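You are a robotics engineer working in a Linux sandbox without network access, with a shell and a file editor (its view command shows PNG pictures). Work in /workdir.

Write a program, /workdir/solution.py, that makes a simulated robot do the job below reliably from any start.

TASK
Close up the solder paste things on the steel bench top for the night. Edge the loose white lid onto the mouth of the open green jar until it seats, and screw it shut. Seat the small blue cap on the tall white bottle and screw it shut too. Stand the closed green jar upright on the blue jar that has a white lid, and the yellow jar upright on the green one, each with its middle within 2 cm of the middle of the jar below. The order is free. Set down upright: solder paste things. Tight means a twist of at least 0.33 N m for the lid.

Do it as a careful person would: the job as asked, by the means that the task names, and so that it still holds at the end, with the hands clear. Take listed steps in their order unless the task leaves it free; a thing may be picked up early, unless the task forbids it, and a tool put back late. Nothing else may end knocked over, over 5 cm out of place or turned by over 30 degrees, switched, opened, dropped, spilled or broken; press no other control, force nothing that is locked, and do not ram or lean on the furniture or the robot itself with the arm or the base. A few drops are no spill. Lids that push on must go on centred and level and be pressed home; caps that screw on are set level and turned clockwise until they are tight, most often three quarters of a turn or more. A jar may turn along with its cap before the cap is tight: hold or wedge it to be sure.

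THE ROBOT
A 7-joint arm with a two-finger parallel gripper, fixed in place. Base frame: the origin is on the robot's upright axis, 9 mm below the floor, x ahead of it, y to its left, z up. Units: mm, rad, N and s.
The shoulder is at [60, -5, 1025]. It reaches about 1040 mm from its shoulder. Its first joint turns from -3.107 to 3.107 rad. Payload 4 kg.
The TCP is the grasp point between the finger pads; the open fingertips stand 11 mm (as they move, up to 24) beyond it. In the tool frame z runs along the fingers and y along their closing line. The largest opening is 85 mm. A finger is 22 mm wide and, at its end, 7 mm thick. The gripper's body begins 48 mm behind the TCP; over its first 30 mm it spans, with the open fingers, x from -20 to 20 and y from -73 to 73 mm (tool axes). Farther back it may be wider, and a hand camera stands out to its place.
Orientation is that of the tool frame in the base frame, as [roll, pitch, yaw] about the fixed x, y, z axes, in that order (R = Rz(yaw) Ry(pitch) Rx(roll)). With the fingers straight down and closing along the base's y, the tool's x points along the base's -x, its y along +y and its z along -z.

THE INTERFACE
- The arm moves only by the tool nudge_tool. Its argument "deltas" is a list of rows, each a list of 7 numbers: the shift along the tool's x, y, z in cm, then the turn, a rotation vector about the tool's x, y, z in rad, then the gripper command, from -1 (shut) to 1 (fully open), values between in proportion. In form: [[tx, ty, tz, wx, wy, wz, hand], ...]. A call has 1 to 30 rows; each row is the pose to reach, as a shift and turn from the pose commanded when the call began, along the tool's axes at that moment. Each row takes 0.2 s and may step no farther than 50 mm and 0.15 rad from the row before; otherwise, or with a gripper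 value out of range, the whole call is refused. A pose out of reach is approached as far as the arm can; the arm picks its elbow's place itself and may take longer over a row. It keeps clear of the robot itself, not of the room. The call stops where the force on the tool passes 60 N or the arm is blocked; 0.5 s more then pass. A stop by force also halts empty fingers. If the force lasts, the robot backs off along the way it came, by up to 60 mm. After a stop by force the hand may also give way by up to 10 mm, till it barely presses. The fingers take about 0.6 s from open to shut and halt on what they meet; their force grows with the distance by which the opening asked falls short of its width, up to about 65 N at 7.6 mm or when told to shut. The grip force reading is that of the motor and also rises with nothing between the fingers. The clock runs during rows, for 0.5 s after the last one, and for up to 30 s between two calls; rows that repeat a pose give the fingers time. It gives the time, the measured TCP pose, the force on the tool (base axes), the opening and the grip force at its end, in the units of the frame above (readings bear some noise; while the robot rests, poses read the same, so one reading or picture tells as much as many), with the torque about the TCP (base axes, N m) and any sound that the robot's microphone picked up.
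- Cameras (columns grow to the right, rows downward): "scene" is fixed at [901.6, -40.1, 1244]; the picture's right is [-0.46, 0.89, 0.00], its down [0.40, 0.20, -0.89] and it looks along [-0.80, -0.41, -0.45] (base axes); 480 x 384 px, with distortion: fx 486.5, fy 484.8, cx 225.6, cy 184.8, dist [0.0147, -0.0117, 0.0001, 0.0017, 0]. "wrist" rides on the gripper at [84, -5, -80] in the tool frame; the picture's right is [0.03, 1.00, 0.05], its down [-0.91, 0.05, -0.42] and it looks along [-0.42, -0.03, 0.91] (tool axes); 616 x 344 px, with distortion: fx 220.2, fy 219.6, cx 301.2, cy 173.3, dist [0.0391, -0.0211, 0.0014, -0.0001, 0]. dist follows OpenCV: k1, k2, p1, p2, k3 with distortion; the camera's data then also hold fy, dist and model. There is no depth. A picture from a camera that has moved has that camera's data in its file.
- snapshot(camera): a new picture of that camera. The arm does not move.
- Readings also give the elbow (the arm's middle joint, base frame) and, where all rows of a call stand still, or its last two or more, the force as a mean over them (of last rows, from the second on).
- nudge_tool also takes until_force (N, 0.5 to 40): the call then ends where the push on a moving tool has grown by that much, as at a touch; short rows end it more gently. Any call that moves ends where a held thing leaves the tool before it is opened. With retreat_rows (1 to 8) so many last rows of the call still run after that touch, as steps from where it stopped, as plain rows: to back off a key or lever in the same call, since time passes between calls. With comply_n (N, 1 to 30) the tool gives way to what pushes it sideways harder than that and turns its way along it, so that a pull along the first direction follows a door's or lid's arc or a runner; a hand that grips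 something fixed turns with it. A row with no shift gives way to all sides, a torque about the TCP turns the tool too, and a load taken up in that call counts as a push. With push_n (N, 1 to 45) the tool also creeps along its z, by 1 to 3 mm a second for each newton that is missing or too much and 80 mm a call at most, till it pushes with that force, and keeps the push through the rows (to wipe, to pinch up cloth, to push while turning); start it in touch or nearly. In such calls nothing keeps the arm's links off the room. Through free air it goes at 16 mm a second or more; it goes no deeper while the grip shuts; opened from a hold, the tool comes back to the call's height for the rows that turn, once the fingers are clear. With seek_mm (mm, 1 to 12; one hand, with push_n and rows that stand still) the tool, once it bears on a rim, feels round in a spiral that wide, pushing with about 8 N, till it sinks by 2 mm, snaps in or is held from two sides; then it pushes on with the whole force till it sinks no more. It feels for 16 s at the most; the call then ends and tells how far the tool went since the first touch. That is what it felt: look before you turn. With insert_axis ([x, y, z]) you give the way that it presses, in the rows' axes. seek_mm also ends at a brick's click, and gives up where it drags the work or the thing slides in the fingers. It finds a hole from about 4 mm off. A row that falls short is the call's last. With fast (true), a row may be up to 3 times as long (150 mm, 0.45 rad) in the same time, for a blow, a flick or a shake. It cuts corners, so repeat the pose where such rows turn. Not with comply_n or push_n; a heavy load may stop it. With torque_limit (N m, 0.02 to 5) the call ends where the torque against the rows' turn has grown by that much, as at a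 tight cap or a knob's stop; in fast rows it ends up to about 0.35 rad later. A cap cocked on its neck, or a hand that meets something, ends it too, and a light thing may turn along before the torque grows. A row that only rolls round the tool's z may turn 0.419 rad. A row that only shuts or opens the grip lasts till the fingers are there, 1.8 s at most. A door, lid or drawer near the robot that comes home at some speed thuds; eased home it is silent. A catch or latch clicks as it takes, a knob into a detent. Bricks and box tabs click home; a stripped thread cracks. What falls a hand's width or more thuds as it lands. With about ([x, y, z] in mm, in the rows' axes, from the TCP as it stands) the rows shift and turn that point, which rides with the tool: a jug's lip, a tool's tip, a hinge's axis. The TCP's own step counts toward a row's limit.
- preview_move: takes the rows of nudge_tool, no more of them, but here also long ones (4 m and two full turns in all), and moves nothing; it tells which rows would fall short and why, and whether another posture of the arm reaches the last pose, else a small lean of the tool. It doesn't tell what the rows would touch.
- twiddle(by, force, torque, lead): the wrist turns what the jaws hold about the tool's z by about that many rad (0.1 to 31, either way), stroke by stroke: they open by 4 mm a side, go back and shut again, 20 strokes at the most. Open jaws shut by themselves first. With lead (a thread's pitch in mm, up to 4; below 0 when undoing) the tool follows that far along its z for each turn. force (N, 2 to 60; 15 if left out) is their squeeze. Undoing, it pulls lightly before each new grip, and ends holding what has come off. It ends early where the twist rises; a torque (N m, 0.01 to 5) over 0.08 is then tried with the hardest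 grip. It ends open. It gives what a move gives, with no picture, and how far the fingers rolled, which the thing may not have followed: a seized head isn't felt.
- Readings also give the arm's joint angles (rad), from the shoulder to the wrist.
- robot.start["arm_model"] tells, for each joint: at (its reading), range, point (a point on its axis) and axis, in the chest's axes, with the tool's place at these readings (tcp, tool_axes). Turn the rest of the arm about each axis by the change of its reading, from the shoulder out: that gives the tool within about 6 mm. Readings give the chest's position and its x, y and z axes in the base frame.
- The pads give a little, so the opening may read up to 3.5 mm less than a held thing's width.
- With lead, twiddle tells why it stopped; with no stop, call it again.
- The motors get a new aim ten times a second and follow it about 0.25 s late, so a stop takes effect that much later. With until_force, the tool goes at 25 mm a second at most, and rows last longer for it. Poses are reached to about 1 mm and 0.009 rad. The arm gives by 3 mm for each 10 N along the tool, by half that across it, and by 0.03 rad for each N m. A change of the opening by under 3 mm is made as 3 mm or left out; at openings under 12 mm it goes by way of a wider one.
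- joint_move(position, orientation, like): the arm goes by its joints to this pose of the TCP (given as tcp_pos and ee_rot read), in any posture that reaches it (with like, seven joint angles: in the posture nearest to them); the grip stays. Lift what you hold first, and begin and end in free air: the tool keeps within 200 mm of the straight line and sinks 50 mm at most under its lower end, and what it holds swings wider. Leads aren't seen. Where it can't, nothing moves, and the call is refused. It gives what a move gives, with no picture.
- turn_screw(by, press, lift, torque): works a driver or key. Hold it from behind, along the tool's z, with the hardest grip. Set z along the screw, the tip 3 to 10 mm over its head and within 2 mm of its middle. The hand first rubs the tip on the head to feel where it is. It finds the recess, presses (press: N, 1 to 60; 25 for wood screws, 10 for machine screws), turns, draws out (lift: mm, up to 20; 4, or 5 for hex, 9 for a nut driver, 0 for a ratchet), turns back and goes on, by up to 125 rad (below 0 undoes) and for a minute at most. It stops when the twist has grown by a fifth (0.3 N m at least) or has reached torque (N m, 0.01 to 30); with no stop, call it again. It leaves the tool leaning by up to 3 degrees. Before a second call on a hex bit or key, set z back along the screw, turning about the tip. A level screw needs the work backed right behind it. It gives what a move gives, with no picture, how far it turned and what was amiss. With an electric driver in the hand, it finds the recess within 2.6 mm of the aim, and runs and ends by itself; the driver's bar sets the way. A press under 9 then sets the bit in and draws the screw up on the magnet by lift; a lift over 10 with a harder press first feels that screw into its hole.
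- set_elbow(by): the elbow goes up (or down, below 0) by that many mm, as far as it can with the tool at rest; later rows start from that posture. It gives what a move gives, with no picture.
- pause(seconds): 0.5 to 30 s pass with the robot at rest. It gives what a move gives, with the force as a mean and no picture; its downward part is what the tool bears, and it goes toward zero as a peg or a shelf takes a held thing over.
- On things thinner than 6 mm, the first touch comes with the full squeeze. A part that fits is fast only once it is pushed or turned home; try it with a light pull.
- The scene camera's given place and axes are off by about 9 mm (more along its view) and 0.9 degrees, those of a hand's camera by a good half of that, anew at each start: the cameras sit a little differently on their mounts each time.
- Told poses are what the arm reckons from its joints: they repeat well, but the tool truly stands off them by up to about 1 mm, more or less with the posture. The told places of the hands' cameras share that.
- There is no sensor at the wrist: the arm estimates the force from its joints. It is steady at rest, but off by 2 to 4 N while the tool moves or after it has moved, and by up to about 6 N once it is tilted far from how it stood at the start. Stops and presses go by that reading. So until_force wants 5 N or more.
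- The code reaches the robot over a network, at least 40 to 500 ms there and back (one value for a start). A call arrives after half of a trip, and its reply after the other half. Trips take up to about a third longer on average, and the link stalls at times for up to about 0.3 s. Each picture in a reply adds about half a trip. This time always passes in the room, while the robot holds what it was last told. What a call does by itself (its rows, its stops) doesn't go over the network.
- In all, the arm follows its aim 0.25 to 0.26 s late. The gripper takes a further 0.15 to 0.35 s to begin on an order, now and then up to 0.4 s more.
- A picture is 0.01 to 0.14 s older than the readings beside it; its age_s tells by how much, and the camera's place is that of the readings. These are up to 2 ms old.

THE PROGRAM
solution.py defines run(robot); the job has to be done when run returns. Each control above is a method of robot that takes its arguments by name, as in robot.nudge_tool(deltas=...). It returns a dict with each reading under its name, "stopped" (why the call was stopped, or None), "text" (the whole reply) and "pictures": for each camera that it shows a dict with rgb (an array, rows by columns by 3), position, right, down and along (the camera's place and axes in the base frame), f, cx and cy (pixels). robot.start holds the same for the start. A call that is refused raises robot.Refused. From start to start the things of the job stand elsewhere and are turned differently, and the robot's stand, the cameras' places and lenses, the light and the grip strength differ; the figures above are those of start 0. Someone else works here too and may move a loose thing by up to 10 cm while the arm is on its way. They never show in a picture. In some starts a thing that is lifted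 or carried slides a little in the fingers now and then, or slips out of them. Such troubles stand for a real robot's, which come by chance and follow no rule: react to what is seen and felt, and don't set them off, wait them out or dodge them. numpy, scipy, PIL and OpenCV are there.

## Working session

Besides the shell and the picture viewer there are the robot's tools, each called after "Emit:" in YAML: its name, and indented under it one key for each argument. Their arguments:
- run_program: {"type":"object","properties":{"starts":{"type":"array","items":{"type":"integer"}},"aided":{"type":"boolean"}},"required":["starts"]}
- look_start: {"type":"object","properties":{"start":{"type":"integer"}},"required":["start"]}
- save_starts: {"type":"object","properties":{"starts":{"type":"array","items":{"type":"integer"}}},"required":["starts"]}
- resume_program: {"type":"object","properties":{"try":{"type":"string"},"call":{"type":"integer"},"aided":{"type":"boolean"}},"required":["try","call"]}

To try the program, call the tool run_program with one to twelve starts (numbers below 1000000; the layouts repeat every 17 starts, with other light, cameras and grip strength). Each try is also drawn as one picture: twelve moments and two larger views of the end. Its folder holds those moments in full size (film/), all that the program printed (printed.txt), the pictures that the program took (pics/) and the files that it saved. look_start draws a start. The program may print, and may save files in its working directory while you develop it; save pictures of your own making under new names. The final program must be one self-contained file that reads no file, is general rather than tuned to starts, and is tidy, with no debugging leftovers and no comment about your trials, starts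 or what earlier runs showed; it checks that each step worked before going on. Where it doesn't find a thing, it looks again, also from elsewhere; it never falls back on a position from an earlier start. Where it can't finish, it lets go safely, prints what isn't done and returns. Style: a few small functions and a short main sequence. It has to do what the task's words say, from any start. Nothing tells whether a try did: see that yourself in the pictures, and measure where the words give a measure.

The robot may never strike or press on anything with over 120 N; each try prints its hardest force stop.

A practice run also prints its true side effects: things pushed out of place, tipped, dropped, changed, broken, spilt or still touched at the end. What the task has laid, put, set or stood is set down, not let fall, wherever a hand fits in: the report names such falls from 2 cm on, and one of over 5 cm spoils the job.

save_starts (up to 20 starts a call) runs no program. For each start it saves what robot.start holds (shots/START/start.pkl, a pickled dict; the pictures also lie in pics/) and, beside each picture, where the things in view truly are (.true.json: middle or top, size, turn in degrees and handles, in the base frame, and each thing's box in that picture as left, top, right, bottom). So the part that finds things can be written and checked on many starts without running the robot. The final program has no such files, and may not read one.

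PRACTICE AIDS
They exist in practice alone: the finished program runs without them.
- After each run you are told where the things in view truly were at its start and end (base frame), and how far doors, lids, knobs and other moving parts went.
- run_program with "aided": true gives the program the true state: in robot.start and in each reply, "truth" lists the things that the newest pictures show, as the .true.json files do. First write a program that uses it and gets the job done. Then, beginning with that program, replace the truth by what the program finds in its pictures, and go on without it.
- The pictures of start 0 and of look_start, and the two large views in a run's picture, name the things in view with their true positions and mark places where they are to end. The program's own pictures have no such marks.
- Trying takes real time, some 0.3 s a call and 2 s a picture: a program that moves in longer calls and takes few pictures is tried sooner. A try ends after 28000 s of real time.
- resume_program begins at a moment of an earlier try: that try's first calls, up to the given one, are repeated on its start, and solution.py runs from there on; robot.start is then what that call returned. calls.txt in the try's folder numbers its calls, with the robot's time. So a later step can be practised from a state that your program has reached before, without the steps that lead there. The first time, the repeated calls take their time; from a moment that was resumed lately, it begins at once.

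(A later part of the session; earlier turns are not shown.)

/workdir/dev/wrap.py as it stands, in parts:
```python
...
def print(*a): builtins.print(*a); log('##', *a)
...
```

```bash
cd /workdir && cat dev/wrap.py; echo ------; cat dev/e10.py; echo -----; cat dev/base.py | head -120; ls runs | tail -20
```

```text
# ================= development wrapper
import pickle, sys, time, traceback, builtins
np.set_printoptions(suppress=True, precision=2, linewidth=220)
_LOG = open('log.txt', 'w'); _PICS = []; _W = {}
def log(*a): builtins.print(*a, file=_LOG, flush=True)
def print(*a): builtins.print(*a); log('##', *a)
_KEYS = ('time_s','tcp_pos','ee_rot','force','torque','grip_width','grasp_force','joint angles','elbow','chest position','chest axes')
def _where():
    f = sys._getframe(2); n = []
    while f and f.f_code.co_name not in ('run', 'attempt'):
        if f.f_code.co_name not in ('nudge', 'g', '<listcomp>', '<lambda>'): n.append(f.f_code.co_name)
        f = f.f_back
    return '>'.join(n[::-1])
class _Proxy:
    def __init__(s, r): s.r = r; s.start = r.start; s.Refused = r.Refused; s.last = r.start; _W['truth'] = r.start.get('truth')
    def __getattr__(s, name):
        def call(**k):
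            r = getattr(s.r, name)(**k); w = _where()
            if name == 'snapshot':
                _W['truth'] = r.get('truth')
                p = dict(r['pictures'][k['camera']]); p.update(reading={q: s.last[q] for q in _KEYS}, tag=w, truth=r.get('truth')); _PICS.append(p)
                if 'sweep' not in w: log('   pic', len(_PICS) - 1, w)
                return r
            s.last = r
            extra = [l[:110] for l in r['text'].split('\n') if not l.startswith(('joints allow','stopped in','mean force')) and l.split(':')[0] not in _KEYS]
            if name != 'pause' and ('sweep' not in w or extra or r['stopped'] or name != 'nudge_tool'):
                a = Arm(s); a.reading = r
                log('t%.0f' % r['time_s'], w, len(k.get('deltas', [])), '%.1f %.1f %.1f | %.2f %.3f %.3f' % tuple(a.pose), 'F', *r['force'], 'Tz', r['torque'][2], 'w', r['grip_width'], 'g', r['grasp_force'], 'q7 %.2f' % r['joint angles'][6], str(r['stopped'] or '')[:60], *extra)
            return r
        return call
def _true(top):
    T = [t for t in _W.get('truth') or [] if 'foot_top_z' in t and abs(t['foot_top_z'][1] - top[2]) < 25]
    if not T: return ''
    t = min(T, key=lambda t: distance(np.array(t['centre']), top))
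    return 'err %s' % (top - [*t['centre'][:2], t['foot_top_z'][1]])
def _spy(name, show):
    f = globals()[name]
    def g(*a, **k):
        r = f(*a, **k); show(r, *a); return r
    globals()[name] = g
_spy('pinpoint', lambda r, v, top, *a: 'fit_mount' in _where() or log('   pinpoint', top, None if r is None else r - top, '' if r is None else _true(r)))
_spy('fit_mount', lambda r, *a: log('   mount', r[0][:3], r[0][3:] * 1000, r[1]))
_spy('search', lambda r, v, t, *a: r[0] and log('   search', t.name, '%.2f' % r[0], r[1], _true(r[1] + t.height * UP)))
_spy('furniture', lambda r, *a: _W.__setitem__('columns', r))
_run = run
def run(robot):
    t = time.time()
    try: _run(_Proxy(robot))
    except Exception: log(traceback.format_exc()); raise
    finally:
        log('real', time.time() - t, 'cpu', time.process_time()); pickle.dump(dict(pics=_PICS, columns=_W.get('columns')), open('pics.pkl', 'wb'))
------
def run(robot):
    a = Arm(robot)
    def go(rows,dz=0,**k):
        r=robot.nudge_tool(deltas=[[0,0,dz/10,0,0,d,a.hand] for d in rows],**k); a.last=r
        if 'crack' in r['text'] or r['stopped']: print(r['text'])
        return r
    psi=a.psi; p=a.p
    def regrip():
        go([0]*8,push_n=8,comply_n=1); p=a.p; a.grip(opening(54)); a.move(p,psi); a.move(p,psi)
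        print('idle',np.mean([go([0])['torque'][2] for i in range(6)])); a.grip(-1)
    a.note(robot.set_elbow(by=0),'elb') if 0 else 0
    for push,extra in ((20,0),(32,0),(45,0),(45,4),(20,12)):
        regrip()
        go([0]*8,push_n=push,comply_n=1)
        if extra: go([0,0],dz=extra,**({'comply_n':1} if push==45 else {}))
        print(push,extra,a.p,a.last['force'],a.last['torque'])
        T=[go([.05])['torque'][2] for i in range(10)]; print(T,np.mean(T[3:]),a.p,a.last['force'],a.last['torque'],a.last['ee_rot'])
        a.snap(); a.show()
    go([0]*8,push_n=8,comply_n=1); a.grip(1); a.move(a.p+[0,0,50])
    print(a.last['elbow'],a.last['joint angles']); a.note(robot.set_elbow(by=300),'elb'); print(a.last['elbow'],a.last['joint angles'])
    a.note(robot.set_elbow(by=300),'elb'); print(a.last['elbow'],a.last['joint angles'])
    for i in range(4): a.move(a.p+[0,0,20]); print(a.last['elbow'],a.last['joint angles'])
-----
import pickle, time
import numpy as np
from scipy.spatial.transform import Rotation as Rot
np.set_printoptions(suppress=True, precision=2, linewidth=200)

LOG=open('log.txt','w')
_print=print
def print(*a): _print(*a,file=LOG,flush=True)
def down(psi):
    c, s = np.cos(psi), np.sin(psi)
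    return np.array([[c, s, 0], [s, -c, 0], [0, 0, -1.]])
def wrap(a): return (a + np.pi) % (2*np.pi) - np.pi

class Arm:
    def __init__(s, robot):
        s.r = robot; s.last = robot.start; s.hand = 1. if robot.start['grasp_force'] < 10 else -1.; s.truth = robot.start.get('truth'); s.pics = []
    def note(s, r, tag=''):
        s.last = r
        if r.get('truth'): s.truth = r['truth']
        print(tag, 't%.1f' % r['time_s'], r['tcp_pos'], r['ee_rot'], 'F', r['force'], 'T', r['torque'], 'w', r['grip_width'], 'g', r['grasp_force'], 'q7', r['joint angles'][6], str(r['stopped'])[:90],
              [l for l in r['text'].split('\n') if not l.startswith(('joints allow','stopped in','mean force')) and l.split(':')[0] not in ('time_s','tcp_pos','ee_rot','force','torque','grip_width','grasp_force','joint angles','elbow','chest position','chest axes')])
        return r
    @property
    def p(s): return np.array(s.last['tcp_pos'], float)
    @property
    def R(s): return Rot.from_euler('xyz', s.last['ee_rot']).as_matrix()
    @property
    def psi(s): return np.arctan2(s.R[1, 0], s.R[0, 0])
    def q7_at(s, p, turn=0.):
        az = lambda q: np.arctan2(q[1], q[0] - 60)
        return s.last['joint angles'][6] + turn - wrap(az(p) - az(s.p))
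    def nudge(s, rows, tag='', **k):
        return s.note(s.r.nudge_tool(deltas=[[float(x) for x in r] for r in rows], **k), tag)
    def move(s, p, psi=None, step=45., hand=None, turn=None, tag='move', **k):
        p = np.array(p, float)
        if hand is not None: s.hand = hand
        if turn is None:
            turn = 0. if psi is None else wrap(psi - s.psi)
            q = s.q7_at(p, turn)
            if abs(q) > np.pi: turn -= 2*np.pi*np.sign(q)
        n = int(max(np.linalg.norm(p - s.p)/step, abs(turn)/.13)) + 1
        psi1 = s.psi + turn
        while n > 0:
            m = min(n, 30); p0, R0 = s.p, s.R
            rows = []
            for i in range(1, m+1):
                rows.append([*(R0.T @ (p - p0) * i/n/10), *Rot.from_matrix(R0.T @ down(psi1 - turn*(1 - i/n))).as_rotvec(), s.hand])
            r = s.nudge(rows, tag, **k)
            if r['stopped']: break
            turn *= 1 - m/n; n -= m
        return r
    def grip(s, hand):
        s.hand = hand
        return s.nudge([[0]*6 + [hand]], 'grip')
    def snap(s, cam='wrist', tag=''):
        r = s.r.snapshot(camera=cam)
        if r.get('truth'): s.truth = r['truth']
        pic = dict(r['pictures'][cam]); pic.update(tcp=s.p, R=s.R, cam=cam, tag=tag, truth=r.get('truth'), width=s.last['grip_width'])
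        s.pics.append(pic)
        return r
    def save(s): pickle.dump(s.pics, open('pics.pkl', 'wb'))
    def show(s):
        for t in s.truth:
            if 'size' in t and np.hypot(t['centre'][0]-s.p[0],t['centre'][1]-s.p[1])<50 and t['centre'][2]>700: print('      ', t['name'], t['centre'], t['yaw'], t['tilt'], t['foot_top_z'])
def opening(w): return float(np.clip(w/42.5 - 1, -1, 1))
LAY={0: {'green': [340.0, -525.0, 758.0, 825.0, 62.0], 'bottle': [17.0, -586.0, 758.0, 947.0, 86.0], 'blue': [429.0, -358.0, 758.0, 825.0, 62.0], 'yellow': [542.0, -359.0, 758.0, 825.0, 62.0], 'lid': [215.0, -458.0, 758.0, 772.0, 52.0], 'cap': [174.0, -348.0, 758.0, 779.0, 37.0]}, 1: {'green': [520.0, -217.0, 766.0, 835.0, 63.0], 'bottle': [202.0, -328.0, 766.0, 959.0, 87.0], 'blue': [526.0, -71.0, 766.0, 835.0, 63.0], 'yellow': [637.0, 4.0, 766.0, 835.0, 63.0], 'lid': [456.0, -300.0, 766.0, 781.0, 53.0], 'cap': [344.0, -215.0, 766.0, 787.0, 38.0]}, 2: {'green': [414.0, -301.0, 766.0, 836.0, 64.0], 'bottle': [428.0, -567.0, 766.0, 962.0, 89.0], 'blue': [585.0, -63.0, 766.0, 836.0, 64.0], 'yellow': [670.0, 38.0, 766.0, 836.0, 64.0], 'lid': [509.0, -273.0, 766.0, 781.0, 54.0], 'cap': [388.0, -216.0, 766.0, 788.0, 39.0]}, 3: {'green': [549.0, -444.0, 817.0, 891.0, 68.0], 'bottle': [234.0, -374.0, 817.0, 1025.0, 94.0], 'blue': [559.0, -156.0, 817.0, 891.0, 68.0], 'yellow': [646.0, -58.0, 817.0, 891.0, 68.0], 'lid': [470.0, -378.0, 817.0, 832.0, 58.0], 'cap': [355.0, -315.0, 817.0, 840.0, 41.0]}, 4: {'green': [344.0, -590.0, 734.0, 801.0, 61.0], 'bottle': [144.0, -668.0, 734.0, 921.0, 85.0], 'blue': [390.0, -484.0, 734.0, 801.0, 61.0], 'yellow': [505.0, -516.0, 734.0, 801.0, 61.0], 'lid': [184.0, -554.0, 734.0, 748.0, 52.0], 'cap': [150.0, -414.0, 734.0, 754.0, 37.0]}, 5: {'green': [283.0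, -563.0, 770.0, 839.0, 63.0], 'bottle': [-16.0, -560.0, 770.0, 964.0, 88.0], 'blue': [315.0, -457.0, 770.0, 839.0, 63.0], 'yellow': [436.0, -436.0, 770.0, 839.0, 63.0], 'lid': [102.0, -571.0, 770.0, 785.0, 54.0], 'cap': [42.0, -426.0, 770.0, 791.0, 38.0]}, 6: {'green': [371.0, -526.0, 866.0, 944.0, 71.0], 'bottle': [26.0, -441.0, 866.0, 1084.0, 99.0], 'blue': [429.0, -331.0, 866.0, 944.0, 71.0], 'yellow': [574.0, -332.0, 866.0, 944.0, 71.0], 'lid': [195.0, -474.0, 866.0, 882.0, 60.0], 'cap': [135.0, -326.0, 866.0, 890.0, 43.0]}, 7: {'green': [532.0, -407.0, 786.0, 857.0, 64.0], 'bottle': [338.0, -497.0, 786.0, 983.0, 89.0], 'blue': [533.0, -213.0, 786.0, 857.0, 64.0], 'yellow': [622.0, -139.0, 786.0, 857.0, 64.0], 'lid': [422.0, -418.0, 786.0, 801.0, 55.0], 'cap': [304.0, -347.0, 786.0, 808.0, 39.0]}, 8: {'green': [274.0, -588.0, 742.0, 809.0, 62.0], 'bottle': [35.0, -526.0, 742.0, 931.0, 86.0], 'blue': [373.0, -522.0, 742.0, 809.0, 62.0], 'yellow': [502.0, -526.0, 742.0, 809.0, 62.0], 'cap': [129.0, -461.0, 742.0, 762.0, 37.0]}, 9: {'green': [357.0, -497.0, 843.0, 919.0, 70.0], 'bottle': [-2.0, -459.0, 843.0, 1057.0, 97.0], 'blue': [426.0, -368.0, 843.0, 919.0, 70.0], 'yellow': [556.0, -374.0, 843.0, 919.0, 70.0], 'lid': [217.0, -513.0, 843.0, 859.0, 59.0], 'cap': [162.0, -375.0, 843.0, 866.0, 42.0]}, 10: {'green': [604.0, -138.0, 835.0, 909.0, 68.0], 'bottle': [297.0, -502.0, 835.0, 1044.0, 95.0], 'blue': [661.0, -2.0, 835.0, 909.0, 68.0], 'yellow': [748.0, 63.0, 835.0, 909.0, 68.0], 'lid': [561.0, -251.0, 835.0, 850.0, 58.0], 'cap': [432.0, -173.0, 835.0, 857.0, 41.0]}, 11: {'green': [717.0, -277.0, 830.0, 905.0, 69.0], 'bottle': [350.0, -417.0, 830.0, 1040.0, 95.0], 'blue': [653.0, 13.0, 830.0, 905.0, 69.0], 'yellow': [756.0, 128.0, 830.0, 905.0, 69.0], 'lid': [595.0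, -235.0, 830.0, 846.0, 58.0], 'cap': [463.0, -179.0, 830.0, 853.0, 42.0]}, 12: {'green': [488.0, -274.0, 830.0, 905.0, 69.0], 'bottle': [318.0, -435.0, 830.0, 1041.0, 96.0], 'blue': [572.0, -145.0, 830.0, 905.0, 69.0], 'yellow': [676.0, -57.0, 830.0, 905.0, 69.0], 'lid': [467.0, -376.0, 830.0, 846.0, 59.0], 'cap': [325.0, -301.0, 830.0, 853.0, 42.0]}, 13: {'green': [293.0, -652.0, 853.0, 930.0, 70.0], 'bottle': [25.0, -599.0, 853.0, 1069.0, 98.0], 'blue': [381.0, -378.0, 853.0, 930.0, 70.0], 'yellow': [522.0, -385.0, 853.0, 930.0, 70.0], 'lid': [157.0, -522.0, 853.0, 869.0, 60.0], 'cap': [118.0, -372.0, 853.0, 877.0, 43.0]}, 14: {'green': [585.0, -272.0, 847.0, 924.0, 70.0], 'bottle': [268.0, -355.0, 847.0, 1063.0, 98.0], 'blue': [565.0, -99.0, 847.0, 924.0, 70.0], 'yellow': [666.0, -1.0, 847.0, 924.0, 70.0], 'lid': [482.0, -329.0, 847.0, 863.0, 60.0], 'cap': [337.0, -256.0, 847.0, 870.0, 43.0]}, 15: {'green': [612.0, -218.0, 816.0, 891.0, 68.0], 'bottle': [410.0, -498.0, 816.0, 1025.0, 94.0], 'blue': [522.0, -99.0, 816.0, 891.0, 68.0], 'yellow': [626.0, 14.0, 816.0, 891.0, 68.0], 'lid': [454.0, -331.0, 816.0, 832.0, 58.0], 'cap': [303.0, -256.0, 816.0, 839.0, 41.0]}, 16: {'green': [558.0, -327.0, 767.0, 835.0, 62.0], 'bottle': [287.0, -500.0, 767.0, 958.0, 87.0], 'blue': [533.0, -173.0, 767.0, 835.0, 62.0], 'yellow': [632.0, -118.0, 767.0, 835.0, 62.0], 'lid': [421.0, -377.0, 767.0, 781.0, 53.0], 'cap': [316.0, -318.0, 767.0, 788.0, 38.0]}}
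def layout(truth):
    c=truth[1]['centre']
    return min(LAY.values(),key=lambda l:np.hypot(l['bottle'][0]-c[0],l['bottle'][1]-c[1]))

def where(a, kind):
    a.snap(); T = a.truth
    if kind in ('green','bottle','blue','yellow'): t = T[('green','bottle','blue','yellow').index(kind)]
    else: t = [t for t in T if t['name']=='lid' and t['foot_top_z'][0] < T[1]['foot_top_z'][0]+5 and (t['size'][2]>18)==(kind=='cap')][0]
    return t['centre'][:2]+t['foot_top_z']+[t['size'][0]]
def still(a, n, tag, **k): return a.nudge([[0]*6+[a.hand]]*n, tag, **k)
def roll(a, by, n, tag, **k): return a.nudge([[0,0,0,0,0,by*j/n,a.hand] for j in range(1,n+1)], tag, **k)
FUR={0: ([399.9, -594.7], [0.0896, -0.996], 0.945, 758.0), 1: ([673.0, -183.0], [0.717, -0.6971], 0.96, 766.0), 2: ([708.0, -183.0], [0.76, -0.65], 0.98, 766.0), 3: ([730.0, -237.0], [0.7317, -0.6816], 1.04, 817.0), 4: ([285.0, -643.0], [-0.0995, -0.995], 0.935, 734.0), 5: ([402.9, -620.0], [0.0698, -0.9976], 0.97, 770.0), 6: ([406.0, -605.0], [0.0896, -0.996], 1.09, 866.0), 7: ([704.0, -284.4], [0.6712, -0.7413], 0.985, 786.0), 8: ([273.0, -683.3], [-0.04, -0.9992], 0.945, 742.0), 9: ([441.0, -571.0], [0.1005, -0.9949], 1.065, 843.0), 10: ([703.0, -225.0], [0.6919, -0.722], 1.045, 835.0), 11: ([758.2, -113.8], [0.7867, -0.6174], 1.05, 830.0), 12: ([689.0, -287.0], [0.65, -0.76], 1.055, 830.0), 13: ([406.0, -577.0], [0.1005, -0.9949], 1.08, 853.0), 14: ([724.5, -213.8], [0.7267, -0.6869], 1.08, 847.0), 15: ([695.0, -173.0], [0.76, -0.65], 1.04, 816.0), 16: ([660.4, -316.8], [0.6034, -0.7974], 0.955, 767.0)}
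def furniture(k):
    o,v,s,z0=FUR[k]; o=np.array(o); v=np.array(v); u=np.array([v[1],-v[0]]); C=[]
    def box(u0,u1,v0,v1,top):
        for a in np.linspace(u0,u1,int((u1-u0)/12)+2):
            for b in np.linspace(v0,v1,int((v1-v0)/12)+2): C.append([*(o+s*(a*u+b*v)),z0+s*top,0])
    box(-250,50,3,320,250); box(-160,-40,-25,0,146); box(-210,-85,-22,0,64); box(220,415,54,290,130); box(300,334,30,54,64); box(287,400,105,165,390)
    return C
def hand_discs(w):
    return np.array([[0,w/2+5,-22,12],[0,-w/2-5,-22,12],[0,w/2+14,15,18],[0,-w/2-14,15,18],[0,0,48,48],[-40,0,95,24],[80,0,60,28],[62,25,150,28],[62,-25,150,28]])
def clearance(C,p,psi,w=85):
    H=hand_discs(w); xy=p[:2]+H[:,:2]@down(psi)[:2,:2].T
    d=np.linalg.norm(xy[:,None]-C[:,:2],axis=2)-H[:,3:4]-C[:,3]
    return np.maximum(d,(p[2]+H[:,2:3])-C[:,2]).min()
010_start36
010_start4
011_start3
012_start0
012_start1
012_start10
012_start11
012_start2
012_start3
012_start4
012_start5
012_start6
012_start7
012_start8
012_start9
013_start1
014_start1
014_start13
014_start2
014_start6
```

```bash
cd /workdir && ls -la --time-style=full-iso runs | tail -8; ls runs/014_start1 runs/014_start2; cat runs/014_start1/printed.txt | head; ls -la --time-style=full-iso solution.py dev; head -5 solution.py
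```

```text
drwxr-xr-x  4 agent agent 4096 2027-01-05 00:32:10.755927845 +0000 012_start7
drwxr-xr-x  4 agent agent 4096 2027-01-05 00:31:31.303926181 +0000 012_start8
drwxr-xr-x  4 agent agent 4096 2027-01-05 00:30:45.275924240 +0000 012_start9
drwxr-xr-x  4 agent agent 4096 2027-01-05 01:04:30.752009671 +0000 013_start1
drwxr-xr-x  4 agent agent 4096 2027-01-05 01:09:05.152021245 +0000 014_start1
drwxr-xr-x  4 agent agent 4096 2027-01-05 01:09:06.740021312 +0000 014_start13
drwxr-xr-x  4 agent agent 4096 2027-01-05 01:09:50.088023140 +0000 014_start2
drwxr-xr-x  4 agent agent 4096 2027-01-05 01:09:45.936022965 +0000 014_start6
runs/014_start1:
calls.txt
film
film.png
log.txt
pics
printed.txt
solution.py

runs/014_start2:
calls.txt
film
film.png
log.txt
pics
printed.txt
solution.py
-rw-r--r-- 1 agent agent 11637 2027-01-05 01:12:07.569635048 +0000 solution.py

dev:
total 140
drwxr-xr-x 2 agent agent  4096 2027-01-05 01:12:07.552028938 +0000 .
drwxr-xr-x 7 agent agent  4096 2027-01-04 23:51:01.299823688 +0000 ..
-rw-r--r-- 1 agent agent 10330 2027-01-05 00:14:32.303883201 +0000 base.py
-rw-r--r-- 1 agent agent  1179 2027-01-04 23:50:37.000775843 +0000 e1.py
-rw-r--r-- 1 agent agent  1307 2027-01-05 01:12:07.556028938 +0000 e10.py
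-rw-r--r-- 1 agent agent  1241 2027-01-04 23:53:16.668750497 +0000 e2.py
-rw-r--r-- 1 agent agent  1135 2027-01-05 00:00:17.963091860 +0000 e3.py
-rw-r--r-- 1 agent agent  1118 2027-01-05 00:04:32.440853576 +0000 e4.py
-rw-r--r-- 1 agent agent   823 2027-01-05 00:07:18.123864888 +0000 e5.py
-rw-r--r-- 1 agent agent  2962 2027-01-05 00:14:32.323883202 +0000 e6.py
-rw-r--r-- 1 agent agent   875 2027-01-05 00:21:19.259900366 +0000 e7.py
-rw-r--r-- 1 agent agent  1283 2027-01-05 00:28:47.447919270 +0000 e8.py
-rw-r--r-- 1 agent agent  1458 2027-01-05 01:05:23.912011913 +0000 e9.py
-rw-r--r-- 1 agent agent   647 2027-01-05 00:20:49.855899126 +0000 fr.py
-rw-r--r-- 1 agent agent   505 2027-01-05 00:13:48.379881349 +0000 mont.py
-rw-r--r-- 1 agent agent  2742 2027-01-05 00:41:49.888084592 +0000 p1.py
-rw-r--r-- 1 agent agent  3682 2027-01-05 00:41:49.881274237 +0000 p2.py
-rw-r--r-- 1 agent agent 29681 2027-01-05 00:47:44.109752041 +0000 sol.py
-rw-r--r-- 1 agent agent  1295 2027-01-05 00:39:17.886574282 +0000 t_cloud.py
-rw-r--r-- 1 agent agent   718 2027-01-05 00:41:49.890967234 +0000 t_det.py
-rw-r--r-- 1 agent agent   897 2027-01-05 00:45:36.907961847 +0000 t_off.py
-rw-r--r-- 1 agent agent   395 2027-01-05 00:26:19.483913029 +0000 v1.py
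-rw-r--r-- 1 agent agent   297 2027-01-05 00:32:44.711929277 +0000 v2.py
-rw-r--r-- 1 agent agent   548 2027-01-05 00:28:30.540971585 +0000 v3.py
-rw-r--r-- 1 agent agent   547 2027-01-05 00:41:35.791378889 +0000 v4.py
-rw-r--r-- 1 agent agent  3049 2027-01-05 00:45:36.899961847 +0000 wrap.py
import pickle, time
import numpy as np
from scipy.spatial.transform import Rotation as Rot
np.set_printoptions(suppress=True, precision=2, linewidth=200)
```

Emit:
resume_program:
  try: "013_start1"
  call: 197
  aided: true

```text
start 1: the program ran to its end; ended at 413 s after 126 calls; force stops 0; side effects: none; picture: runs/015_start1/film.png
truly, at the start (base frame, mm): solder paste jar middle [520.0, -217.0, 801.0], turned -92.0 degrees; alcohol bottle middle [202.0, -328.0, 862.0], turned -114.0 degrees; solder paste jar middle [526.0, -72.0, 801.0], turned -138.0 degrees; solder paste jar middle [637.0, 4.0, 801.0], turned 63.0 degrees; lid middle [344.0, -215.0, 777.0], turned 93.0 degrees; viscometer spindle middle [554.0, -492.0, 1001.0], turned to 0.0 degrees (shut 0.0, open 360.0); viscometer head middle [586.0, -526.0, 1092.0], slid to 0.0 (shut 0.0, open 53.0); lid middle [456.0, -300.0, 773.0], turned 95.0 degrees
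truly, at the end (base frame, mm): solder paste jar middle [520.0, -217.0, 801.0], turned -92.0 degrees; alcohol bottle middle [199.0, -323.0, 862.0], turned 82.0 degrees; solder paste jar middle [526.0, -72.0, 801.0], turned -138.0 degrees; solder paste jar middle [637.0, 4.0, 801.0], turned 63.0 degrees; lid middle [199.0, -323.0, 951.0], turned 75.0 degrees; viscometer spindle middle [554.0, -492.0, 1001.0], turned to 0.0 degrees (shut 0.0, open 360.0); lid middle [456.0, -300.0, 773.0], turned 95.0 degrees; viscometer power switch middle [490.0, -430.0, 810.0], turned to 0.0 degrees (shut 0.0, open 90.0); viscometer head middle [586.0, -526.0, 1092.0], slid to 0.0 (shut 0.0, open 53.0)
truly, parts that move: viscometer spindle turns from 0 (shut) to 360 (open) degrees: 0 at the start, 0 to 0 on the way, 0 at the end; viscometer head slides from 0 (shut) to 53 (open) mm: 0 at the start, 0 to 0 on the way, 0 at the end; viscometer power switch turns from 0 (shut) to 90 (open) degrees: 0 at the start, 0 to 0 on the way, 0 at the end; paste mixer start button slides from 0 (shut) to 4 (open) mm: -0 at the start, -0 to -0 on the way, -0 at the end; paste mixer lid turns from 0 (shut) to 85 (open) degrees: -0 at the start, -0 to -0 on the way, -0 at the end; paste mixer time dial turns from 0 (shut) to 180 (open) degrees: 0 at the start, 0 to 0 on the way, 0 at the end; spatulas drawer slides from 0 (shut) to 346 (open) mm: 0 at the start, 0 to 0 on the way, 0 at the end; paste mixer power switch turns from 0 (shut) to 90 (open) degrees: 0 at the start, 0 to 0 on the way, 0 at the end
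```

```bash
cd /workdir && cut -c1-260 runs/015_start1/log.txt | grep -v "^move\|^grip"
```

```text
idle -0.10333333333333333
20 0 [ 200.8 -328.1  966.2] [0.0, -1.1, 19.9] [0.23, 0.0, -0.11]
[0.06, 0.1, 0.08, 0.0, 0.03, 0.13, 0.14, 0.16, 0.18, 0.12] 0.10857142857142858 [ 200.1 -327.7  966.1] [0.9, -0.6, 22.4] [0.56, 0.13, 0.12] [-3.141, -0.004, 2.759]
       alcohol bottle [200.0, -327.0, 862.0] -167.0 0 [766.0, 959.0]
       lid [200.0, -327.0, 951.0] -174.0 0 [941.0, 962.0]
idle -0.049999999999999996
32 0 [ 200.6 -327.5  966. ] [-2.1, 0.6, 32.6] [0.27, -0.12, -0.02]
[0.25, 0.24, 0.17, 0.12, 0.25, 0.16, 0.17, 0.18, 0.19, 0.18] 0.17857142857142858 [ 200.3 -328.2  966.3] [0.4, 0.1, 33.4] [0.18, 0.14, 0.18] [3.138, 0.002, 2.765]
       alcohol bottle [200.0, -327.0, 862.0] 165.0 0 [766.0, 959.0]
       lid [200.0, -327.0, 951.0] 158.0 0 [941.0, 962.0]
idle -0.04833333333333333
45 0 [ 200.1 -328.   965.8] [1.3, 0.6, 43.2] [0.02, 0.26, -0.09]
[0.26, 0.22, 0.29, 0.27, 0.3, 0.31, 0.34, 0.26, 0.33, 0.27] 0.29714285714285715 [ 199.8 -328.5  965.6] [-0.9, 0.4, 45.8] [-0.14, -0.15, 0.27] [-3.138, 0.004, 2.763]
       alcohol bottle [199.0, -327.0, 862.0] 137.0 0 [766.0, 959.0]
       lid [200.0, -327.0, 951.0] 129.0 0 [941.0, 962.0]
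idle -0.005
45 4 [ 198.9 -325.4  965.5] [0.3, -4.1, 24.6] [0.0, -0.07, -0.02]
[0.11, -0.01, 0.07, 0.16, 0.24, 0.24, 0.23, 0.23, 0.18, 0.17] 0.20714285714285713 [ 199.1 -324.3  965.5] [-0.2, -0.3, 26.8] [-0.13, -0.14, 0.17] [-3.14, -0.002, 2.768]
       alcohol bottle [199.0, -323.0, 862.0] 109.0 0 [766.0, 959.0]
       lid [199.0, -323.0, 951.0] 102.0 0 [941.0, 962.0]
idle -0.155
20 12 [ 198.7 -323.1  964.8] [0.5, 8.0, 49.2] [-0.02, -0.09, -0.24]
[0.13, 0.21, 0.19, 0.15, 0.09, 0.14, 0.16, 0.24, 0.28, 0.29] 0.19285714285714287 [ 199.  -327.8  964.7] [0.2, 0.5, 47.4] [-0.29, 0.1, 0.29] [-3.128, 0.002, 2.777]
       alcohol bottle [199.0, -327.0, 862.0] 83.0 0 [766.0, 959.0]
       lid [199.0, -327.0, 951.0] 75.0 0 [941.0, 962.0]
[178.0, -30.1, 1428.1] [-0.171, 0.278, 1.265, 1.843, -0.279, 1.23, -1.995]
elb t407.7 [197.7, -323.5, 1010.5] [3.138, -0.005, 2.766] F [-0.2, -1.0, -2.2] T [0.25, 0.06, 0.01] w 85.3 g 0.1 q7 -2.086 None ['out of reach, approached as far as the arm can: row 1']
[150.9, -35.9, 1433.9] [-0.286, 0.222, 1.079, 1.84, -0.206, 1.21, -2.086]
elb t409.5 [197.8, -323.7, 1010.5] [3.138, -0.003, 2.766] F [-1.2, 0.4, -0.4] T [0.04, -0.03, -0.07] w 85.3 g 0.0 q7 -2.222 None ['out of reach, approached as far as the arm can: row 1']
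[113.0, -47.1, 1439.9] [-0.635, 0.161, 0.628, 1.831, -0.101, 1.189, -2.222]
[106.0, -40.9, 1441.0] [-0.623, 0.138, 0.63, 1.784, -0.086, 1.251, -2.239]
[97.9, -34.9, 1442.0] [-0.616, 0.113, 0.632, 1.742, -0.072, 1.304, -2.253]
[93.8, -32.1, 1443.0] [-0.609, 0.101, 0.632, 1.689, -0.063, 1.367, -2.265]
[93.1, -31.0, 1442.9] [-0.607, 0.098, 0.634, 1.628, -0.058, 1.438, -2.269]
```

```bash
cd /workdir && grep -n "seat\|screw" runs/013_start1/log.txt | grep -v "travel>move\| pic \|sweep" | sed -n 1,42p | cut -c1-170; python3 - <<'E'
import pickle,numpy as np
P=pickle.load(open('runs/013_start1/pics.pkl','rb'))['pics']
for i,p in enumerate(P):
    if 'sweep' not in p['tag']: print(i,p['tag'][-40:],p['reading']['tcp_pos'],p['reading']['elbow'],p['reading']['joint angles'])
E
```

```text
67:t223 close>seat>settle>move 1 203.4 -328.9 996.6 | -1.25 -0.002 0.001 F -0.5 -0.8 -2.0 Tz -0.08 w 37.7 g 85.8 q7 -1.01 
68:t224 close>seat>settle>move 1 201.8 -328.5 995.6 | -1.25 -0.002 0.001 F 1.0 0.0 -2.5 Tz -0.09 w 37.7 g 85.8 q7 -1.00 
69:t224 close>seat>settle>move 1 203.0 -327.8 996.3 | -1.25 0.007 0.000 F 0.5 -0.5 -2.6 Tz -0.13 w 37.7 g 85.8 q7 -1.01 
70:t225 close>seat>settle>move 1 202.0 -328.5 996.7 | -1.25 -0.004 -0.007 F 0.0 -0.2 -2.5 Tz -0.1 w 37.7 g 86.0 q7 -1.02 
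71:t227 close>seat>move 2 202.3 -328.0 968.8 | -1.25 -0.002 0.002 F -0.5 -0.1 -1.6 Tz -0.08 w 37.7 g 85.0 q7 -0.96 stopped in row 2: the force on the tool changed by as m
72:t230 close>screw>press 8 202.5 -328.5 968.7 | -1.25 0.002 0.003 F -0.3 -0.3 19.7 Tz -0.03 w 37.7 g 85.5 q7 -0.96 
73:t232 close>screw 8 202.3 -328.9 967.7 | -2.74 -0.003 0.002 F -0.4 -1.3 19.4 Tz -0.06 w 37.7 g 86.1 q7 -2.22 
74:t235 close>screw>regrip>press 8 202.2 -328.7 967.7 | -2.75 -0.000 -0.005 F -1.2 -2.3 7.8 Tz -0.11 w 37.7 g 85.6 q7 -2.23 
75:t236 close>screw>regrip>grip 1 202.2 -328.7 967.7 | -2.74 0.001 -0.003 F -1.6 -1.0 -1.7 Tz -0.09 w 52.0 g 0.1 q7 -2.23 
76:t239 close>screw>regrip>settle>move 11 202.4 -326.6 963.5 | -1.25 -0.013 0.002 F -0.9 -0.4 -3.1 Tz -0.21 w 52.0 g 0.1 q7 -0.96 
77:t240 close>screw>regrip>settle>move 1 201.6 -328.3 967.8 | -1.25 0.002 0.000 F -1.1 -0.2 -2.7 Tz -0.18 w 52.0 g 0.1 q7 -0.96 
78:t240 close>screw>regrip>settle>move 1 202.3 -329.2 967.9 | -1.25 0.002 0.000 F -1.3 -0.1 -2.2 Tz -0.19 w 52.0 g 0.1 q7 -0.96 
79:t241 close>screw>regrip>settle>move 1 202.3 -329.2 967.9 | -1.25 0.002 0.000 F -1.2 -0.2 -2.2 Tz -0.19 w 52.0 g 0.1 q7 -0.96 
80:t243 close>screw>regrip>grip 1 202.9 -328.5 967.9 | -1.26 0.002 -0.001 F -2.2 1.0 0.7 Tz -0.16 w 37.7 g 86.6 q7 -0.97 
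81:t245 close>screw>press 8 203.1 -329.0 967.9 | -1.26 0.004 -0.002 F -1.1 0.0 18.3 Tz -0.17 w 37.7 g 85.7 q7 -0.97 
82:t248 close>screw 8 202.5 -329.8 967.2 | -2.75 0.004 0.002 F 0.3 -3.1 19.6 Tz -0.06 w 37.7 g 86.5 q7 -2.24 
83:t250 close>screw>regrip>press 8 202.4 -329.0 967.1 | -2.76 0.003 0.000 F 0.8 -1.5 7.9 Tz -0.11 w 37.7 g 86.2 q7 -2.24 
84:t252 close>screw>regrip>grip 1 202.3 -328.9 967.1 | -2.76 0.003 0.000 F 0.2 -0.7 -1.5 Tz -0.1 w 52.5 g 0.0 q7 -2.24 
85:t254 close>screw>regrip>settle>move 11 202.8 -328.2 962.8 | -1.25 -0.013 -0.004 F -0.3 -0.6 -1.9 Tz -0.13 w 52.5 g 0.1 q7 -0.96 
86:t255 close>screw>regrip>settle>move 1 202.1 -328.6 967.0 | -1.25 -0.002 0.004 F -0.1 -0.7 -1.3 Tz -0.19 w 52.5 g 0.1 q7 -0.96 
87:t257 close>screw>regrip>grip 1 202.2 -328.9 967.2 | -1.25 0.006 0.002 F 0.1 -0.1 -1.4 Tz -0.2 w 38.0 g 86.0 q7 -0.97 
88:t259 close>screw>press 8 202.4 -329.4 967.2 | -1.25 0.007 0.002 F -0.1 -0.1 20.4 Tz -0.19 w 38.0 g 85.7 q7 -0.96 
89:t262 close>screw 8 202.3 -329.7 966.4 | -2.75 0.006 0.003 F 1.0 -0.1 21.2 Tz 0.15 w 38.0 g 86.1 q7 -2.24 
90:t264 close>screw>regrip>press 8 202.1 -329.3 966.4 | -2.75 0.006 0.005 F 0.1 -1.1 7.8 Tz -0.01 w 38.0 g 85.6 q7 -2.24 
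91:t266 close>screw>regrip>grip 1 202.1 -329.0 966.5 | -2.75 0.004 0.003 F 0.7 -1.1 -1.7 Tz -0.05 w 52.5 g 0.1 q7 -2.24 
92:t269 close>screw>regrip>settle>move 11 202.2 -328.6 961.6 | -1.25 0.002 0.000 F 0.2 -0.9 -1.2 Tz -0.12 w 52.5 g 0.1 q7 -0.96 
93:t269 close>screw>regrip>settle>move 1 202.3 -329.0 966.8 | -1.25 0.002 0.000 F -0.2 -1.5 -1.4 Tz -0.1 w 52.5 g 0.0 q7 -0.97 
94:t271 close>screw>regrip>grip 1 202.2 -329.3 966.8 | -1.25 0.002 -0.002 F -0.3 -1.5 -1.4 Tz -0.07 w 37.7 g 85.6 q7 -0.97 
95:t273 close>screw>tighten>press 8 202.6 -329.8 966.8 | -1.25 0.002 0.000 F -0.7 -0.3 25.5 Tz 0.11 w 37.2 g 85.0 q7 -0.96 
96:t274 close>screw>tighten 1 202.9 -329.9 966.8 | -1.31 0.002 0.001 F -1.3 -0.1 23.8 Tz 0.07 w 37.2 g 84.8 q7 -1.01 
97:t275 close>screw>tighten 1 202.4 -330.1 966.7 | -1.36 0.002 0.002 F -0.1 -1.8 23.3 Tz 0.15 w 37.2 g 85.4 q7 -1.06 
98:t277 close>screw>tighten>press 8 202.3 -330.1 966.6 | -1.35 0.008 0.002 F -1.3 -0.4 36.2 Tz 0.08 w 37.7 g 86.0 q7 -1.06 
99:t278 close>screw>tighten 1 202.3 -330.1 966.6 | -1.40 0.007 0.002 F -2.8 -0.7 34.9 Tz 0.2 w 37.7 g 85.6 q7 -1.10 
100:t280 close>screw>tighten>press 8 202.2 -330.0 966.4 | -1.40 0.011 0.002 F -0.9 -1.7 46.4 Tz 0.02 w 37.7 g 85.8 q7 -1.10 
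101:t281 close>screw>tighten 1 202.2 -330.0 966.4 | -1.45 0.013 0.002 F 0.4 -1.5 42.1 Tz 0.28 w 37.7 g 85.5 q7 -1.14 
102:t282 close>screw>tighten 1 202.2 -330.0 966.3 | -1.51 0.013 0.004 F 0.7 0.4 51.1 Tz 0.27 w 37.7 g 85.5 q7 -1.19 
103:t282 close>screw>tighten 1 202.2 -330.1 966.1 | -1.57 0.013 0.004 F 1.3 1.4 52.8 Tz 0.24 w 37.7 g 85.8 q7 -1.25 
104:t283 close>screw>tighten 1 202.1 -330.5 966.1 | -1.63 0.013 0.004 F 0.5 2.9 55.1 Tz 0.21 w 37.7 g 86.2 q7 -1.30 
105:t284 close>screw>tighten 1 201.7 -331.0 966.0 | -1.68 0.011 0.003 F -0.3 1.5 54.6 Tz 0.23 w 37.7 g 85.8 q7 -1.35 
106:t285 close>screw>tighten 1 201.8 -331.3 966.0 | -1.75 0.011 0.004 F -0.5 0.1 53.4 Tz 0.19 w 37.2 g 85.1 q7 -1.40 
107:t286 close>screw>tighten 1 201.5 -331.3 965.9 | -1.81 0.011 0.003 F 0.2 -0.4 56.5 Tz 0.27 w 37.2 g 85.4 q7 -1.45 
108:t286 close>screw>tighten 1 201.3 -331.5 965.9 | -1.86 0.009 0.003 F 1.2 -1.9 54.8 Tz 0.2 w 37.2 g 85.9 q7 -1.50 
19 take_stock>look_down_on>look [507.2, -150.0, 889.1] [241.0, -174.0, 1363.2] [-0.738, 0.648, -0.66, 1.639, 0.452, 1.016, 1.154]
20 take_stock>look [532.2, -79.2, 877.1] [275.1, -161.0, 1349.0] [-0.616, 0.702, -0.731, 1.632, 0.529, 1.014, 1.307]
21 take_stock>look [532.1, -80.9, 877.5] [279.0, -85.0, 1373.9] [-0.347, 0.597, -0.272, 1.639, 0.192, 0.932, -0.155]
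22 take_stock>look [533.0, -79.9, 878.4] [290.2, -17.1, 1377.1] [-0.051, 0.576, 0.185, 1.649, -0.129, 0.927, -1.625]
23 close>pick>locate>look_down_on>look [389.1, -140.5, 833.4] [240.0, -44.2, 1402.9] [-0.211, 0.452, 0.26, 2.11, -0.202, 0.6, -1.522]
24 close>pick>look [344.3, -216.0, 828.4] [260.1, -49.1, 1392.0] [-0.208, 0.504, 0.6, 2.128, -0.469, 0.639, -2.251]
25 close>seat>locate>look_down_on>look [278.8, -367.9, 1005.0] [207.1, -78.9, 1411.1] [-0.447, 0.394, 0.846, 1.623, -0.307, 1.265, -2.306]
45 close>seat>locate>look_down_on>look [119.9, -348.6, 1006.6] [103.0, -58.8, 1438.9] [-0.855, 0.164, 0.644, 1.841, -0.108, 1.168, 1.763]
46 close>pick>locate>look_down_on>look [400.7, -234.1, 826.9] [271.0, -81.1, 1379.0] [-0.34, 0.562, 0.374, 1.941, -0.309, 0.689, 0.016]
47 close>pick>look [457.0, -301.5, 819.4] [379.0, -47.0, 1294.9] [-0.122, 0.862, 0.915, 1.655, -0.782, 1.031, -1.723]
48 close>seat>locate>look_down_on>look [569.9, -145.5, 882.0] [351.9, 36.9, 1325.0] [0.152, 0.764, 0.777, 1.466, -0.565, 1.143, -1.461]
49 stack>pick>locate>look_down_on>look [558.0, -142.6, 884.9] [336.1, 24.9, 1341.0] [0.115, 0.71, 0.681, 1.508, -0.478, 1.093, -1.398]
50 stack>pick>look [519.9, -219.9, 878.1] [359.9, 18.0, 1319.0] [0.087, 0.784, 0.942, 1.559, -0.677, 1.148, -2.192]
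51 stack>locate>look_down_on>look [541.8, 12.6, 885.4] [290.1, 98.0, 1363.0] [0.431, 0.627, 0.642, 1.648, -0.428, 1.011, -1.419]
52 stack>locate>look_down_on>look [601.5, -29.1, 956.8] [322.9, 100.0, 1338.0] [0.389, 0.721, 0.85, 1.297, -0.527, 1.351, -2.199]
53 stack>pick>locate>look_down_on>look [704.2, 56.7, 885.6] [399.0, 114.9, 1246.0] [0.347, 1.009, 0.735, 0.887, -0.609, 1.421, -2.283]
54 stack>pick>look [637.5, 2.8, 877.7] [359.9, 91.9, 1305.0] [0.319, 0.833, 0.634, 1.265, -0.492, 1.197, -1.524]
55 stack>locate>look_down_on>look [552.0, 8.7, 956.5] [271.1, 90.9, 1377.0] [0.44, 0.567, 0.698, 1.496, -0.384, 1.22, -1.576]
56 stack>locate>look_down_on>look [601.4, -30.3, 1029.6] [309.0, 88.8, 1353.1] [0.372, 0.665, 0.881, 1.145, -0.501, 1.531, -2.236]
```

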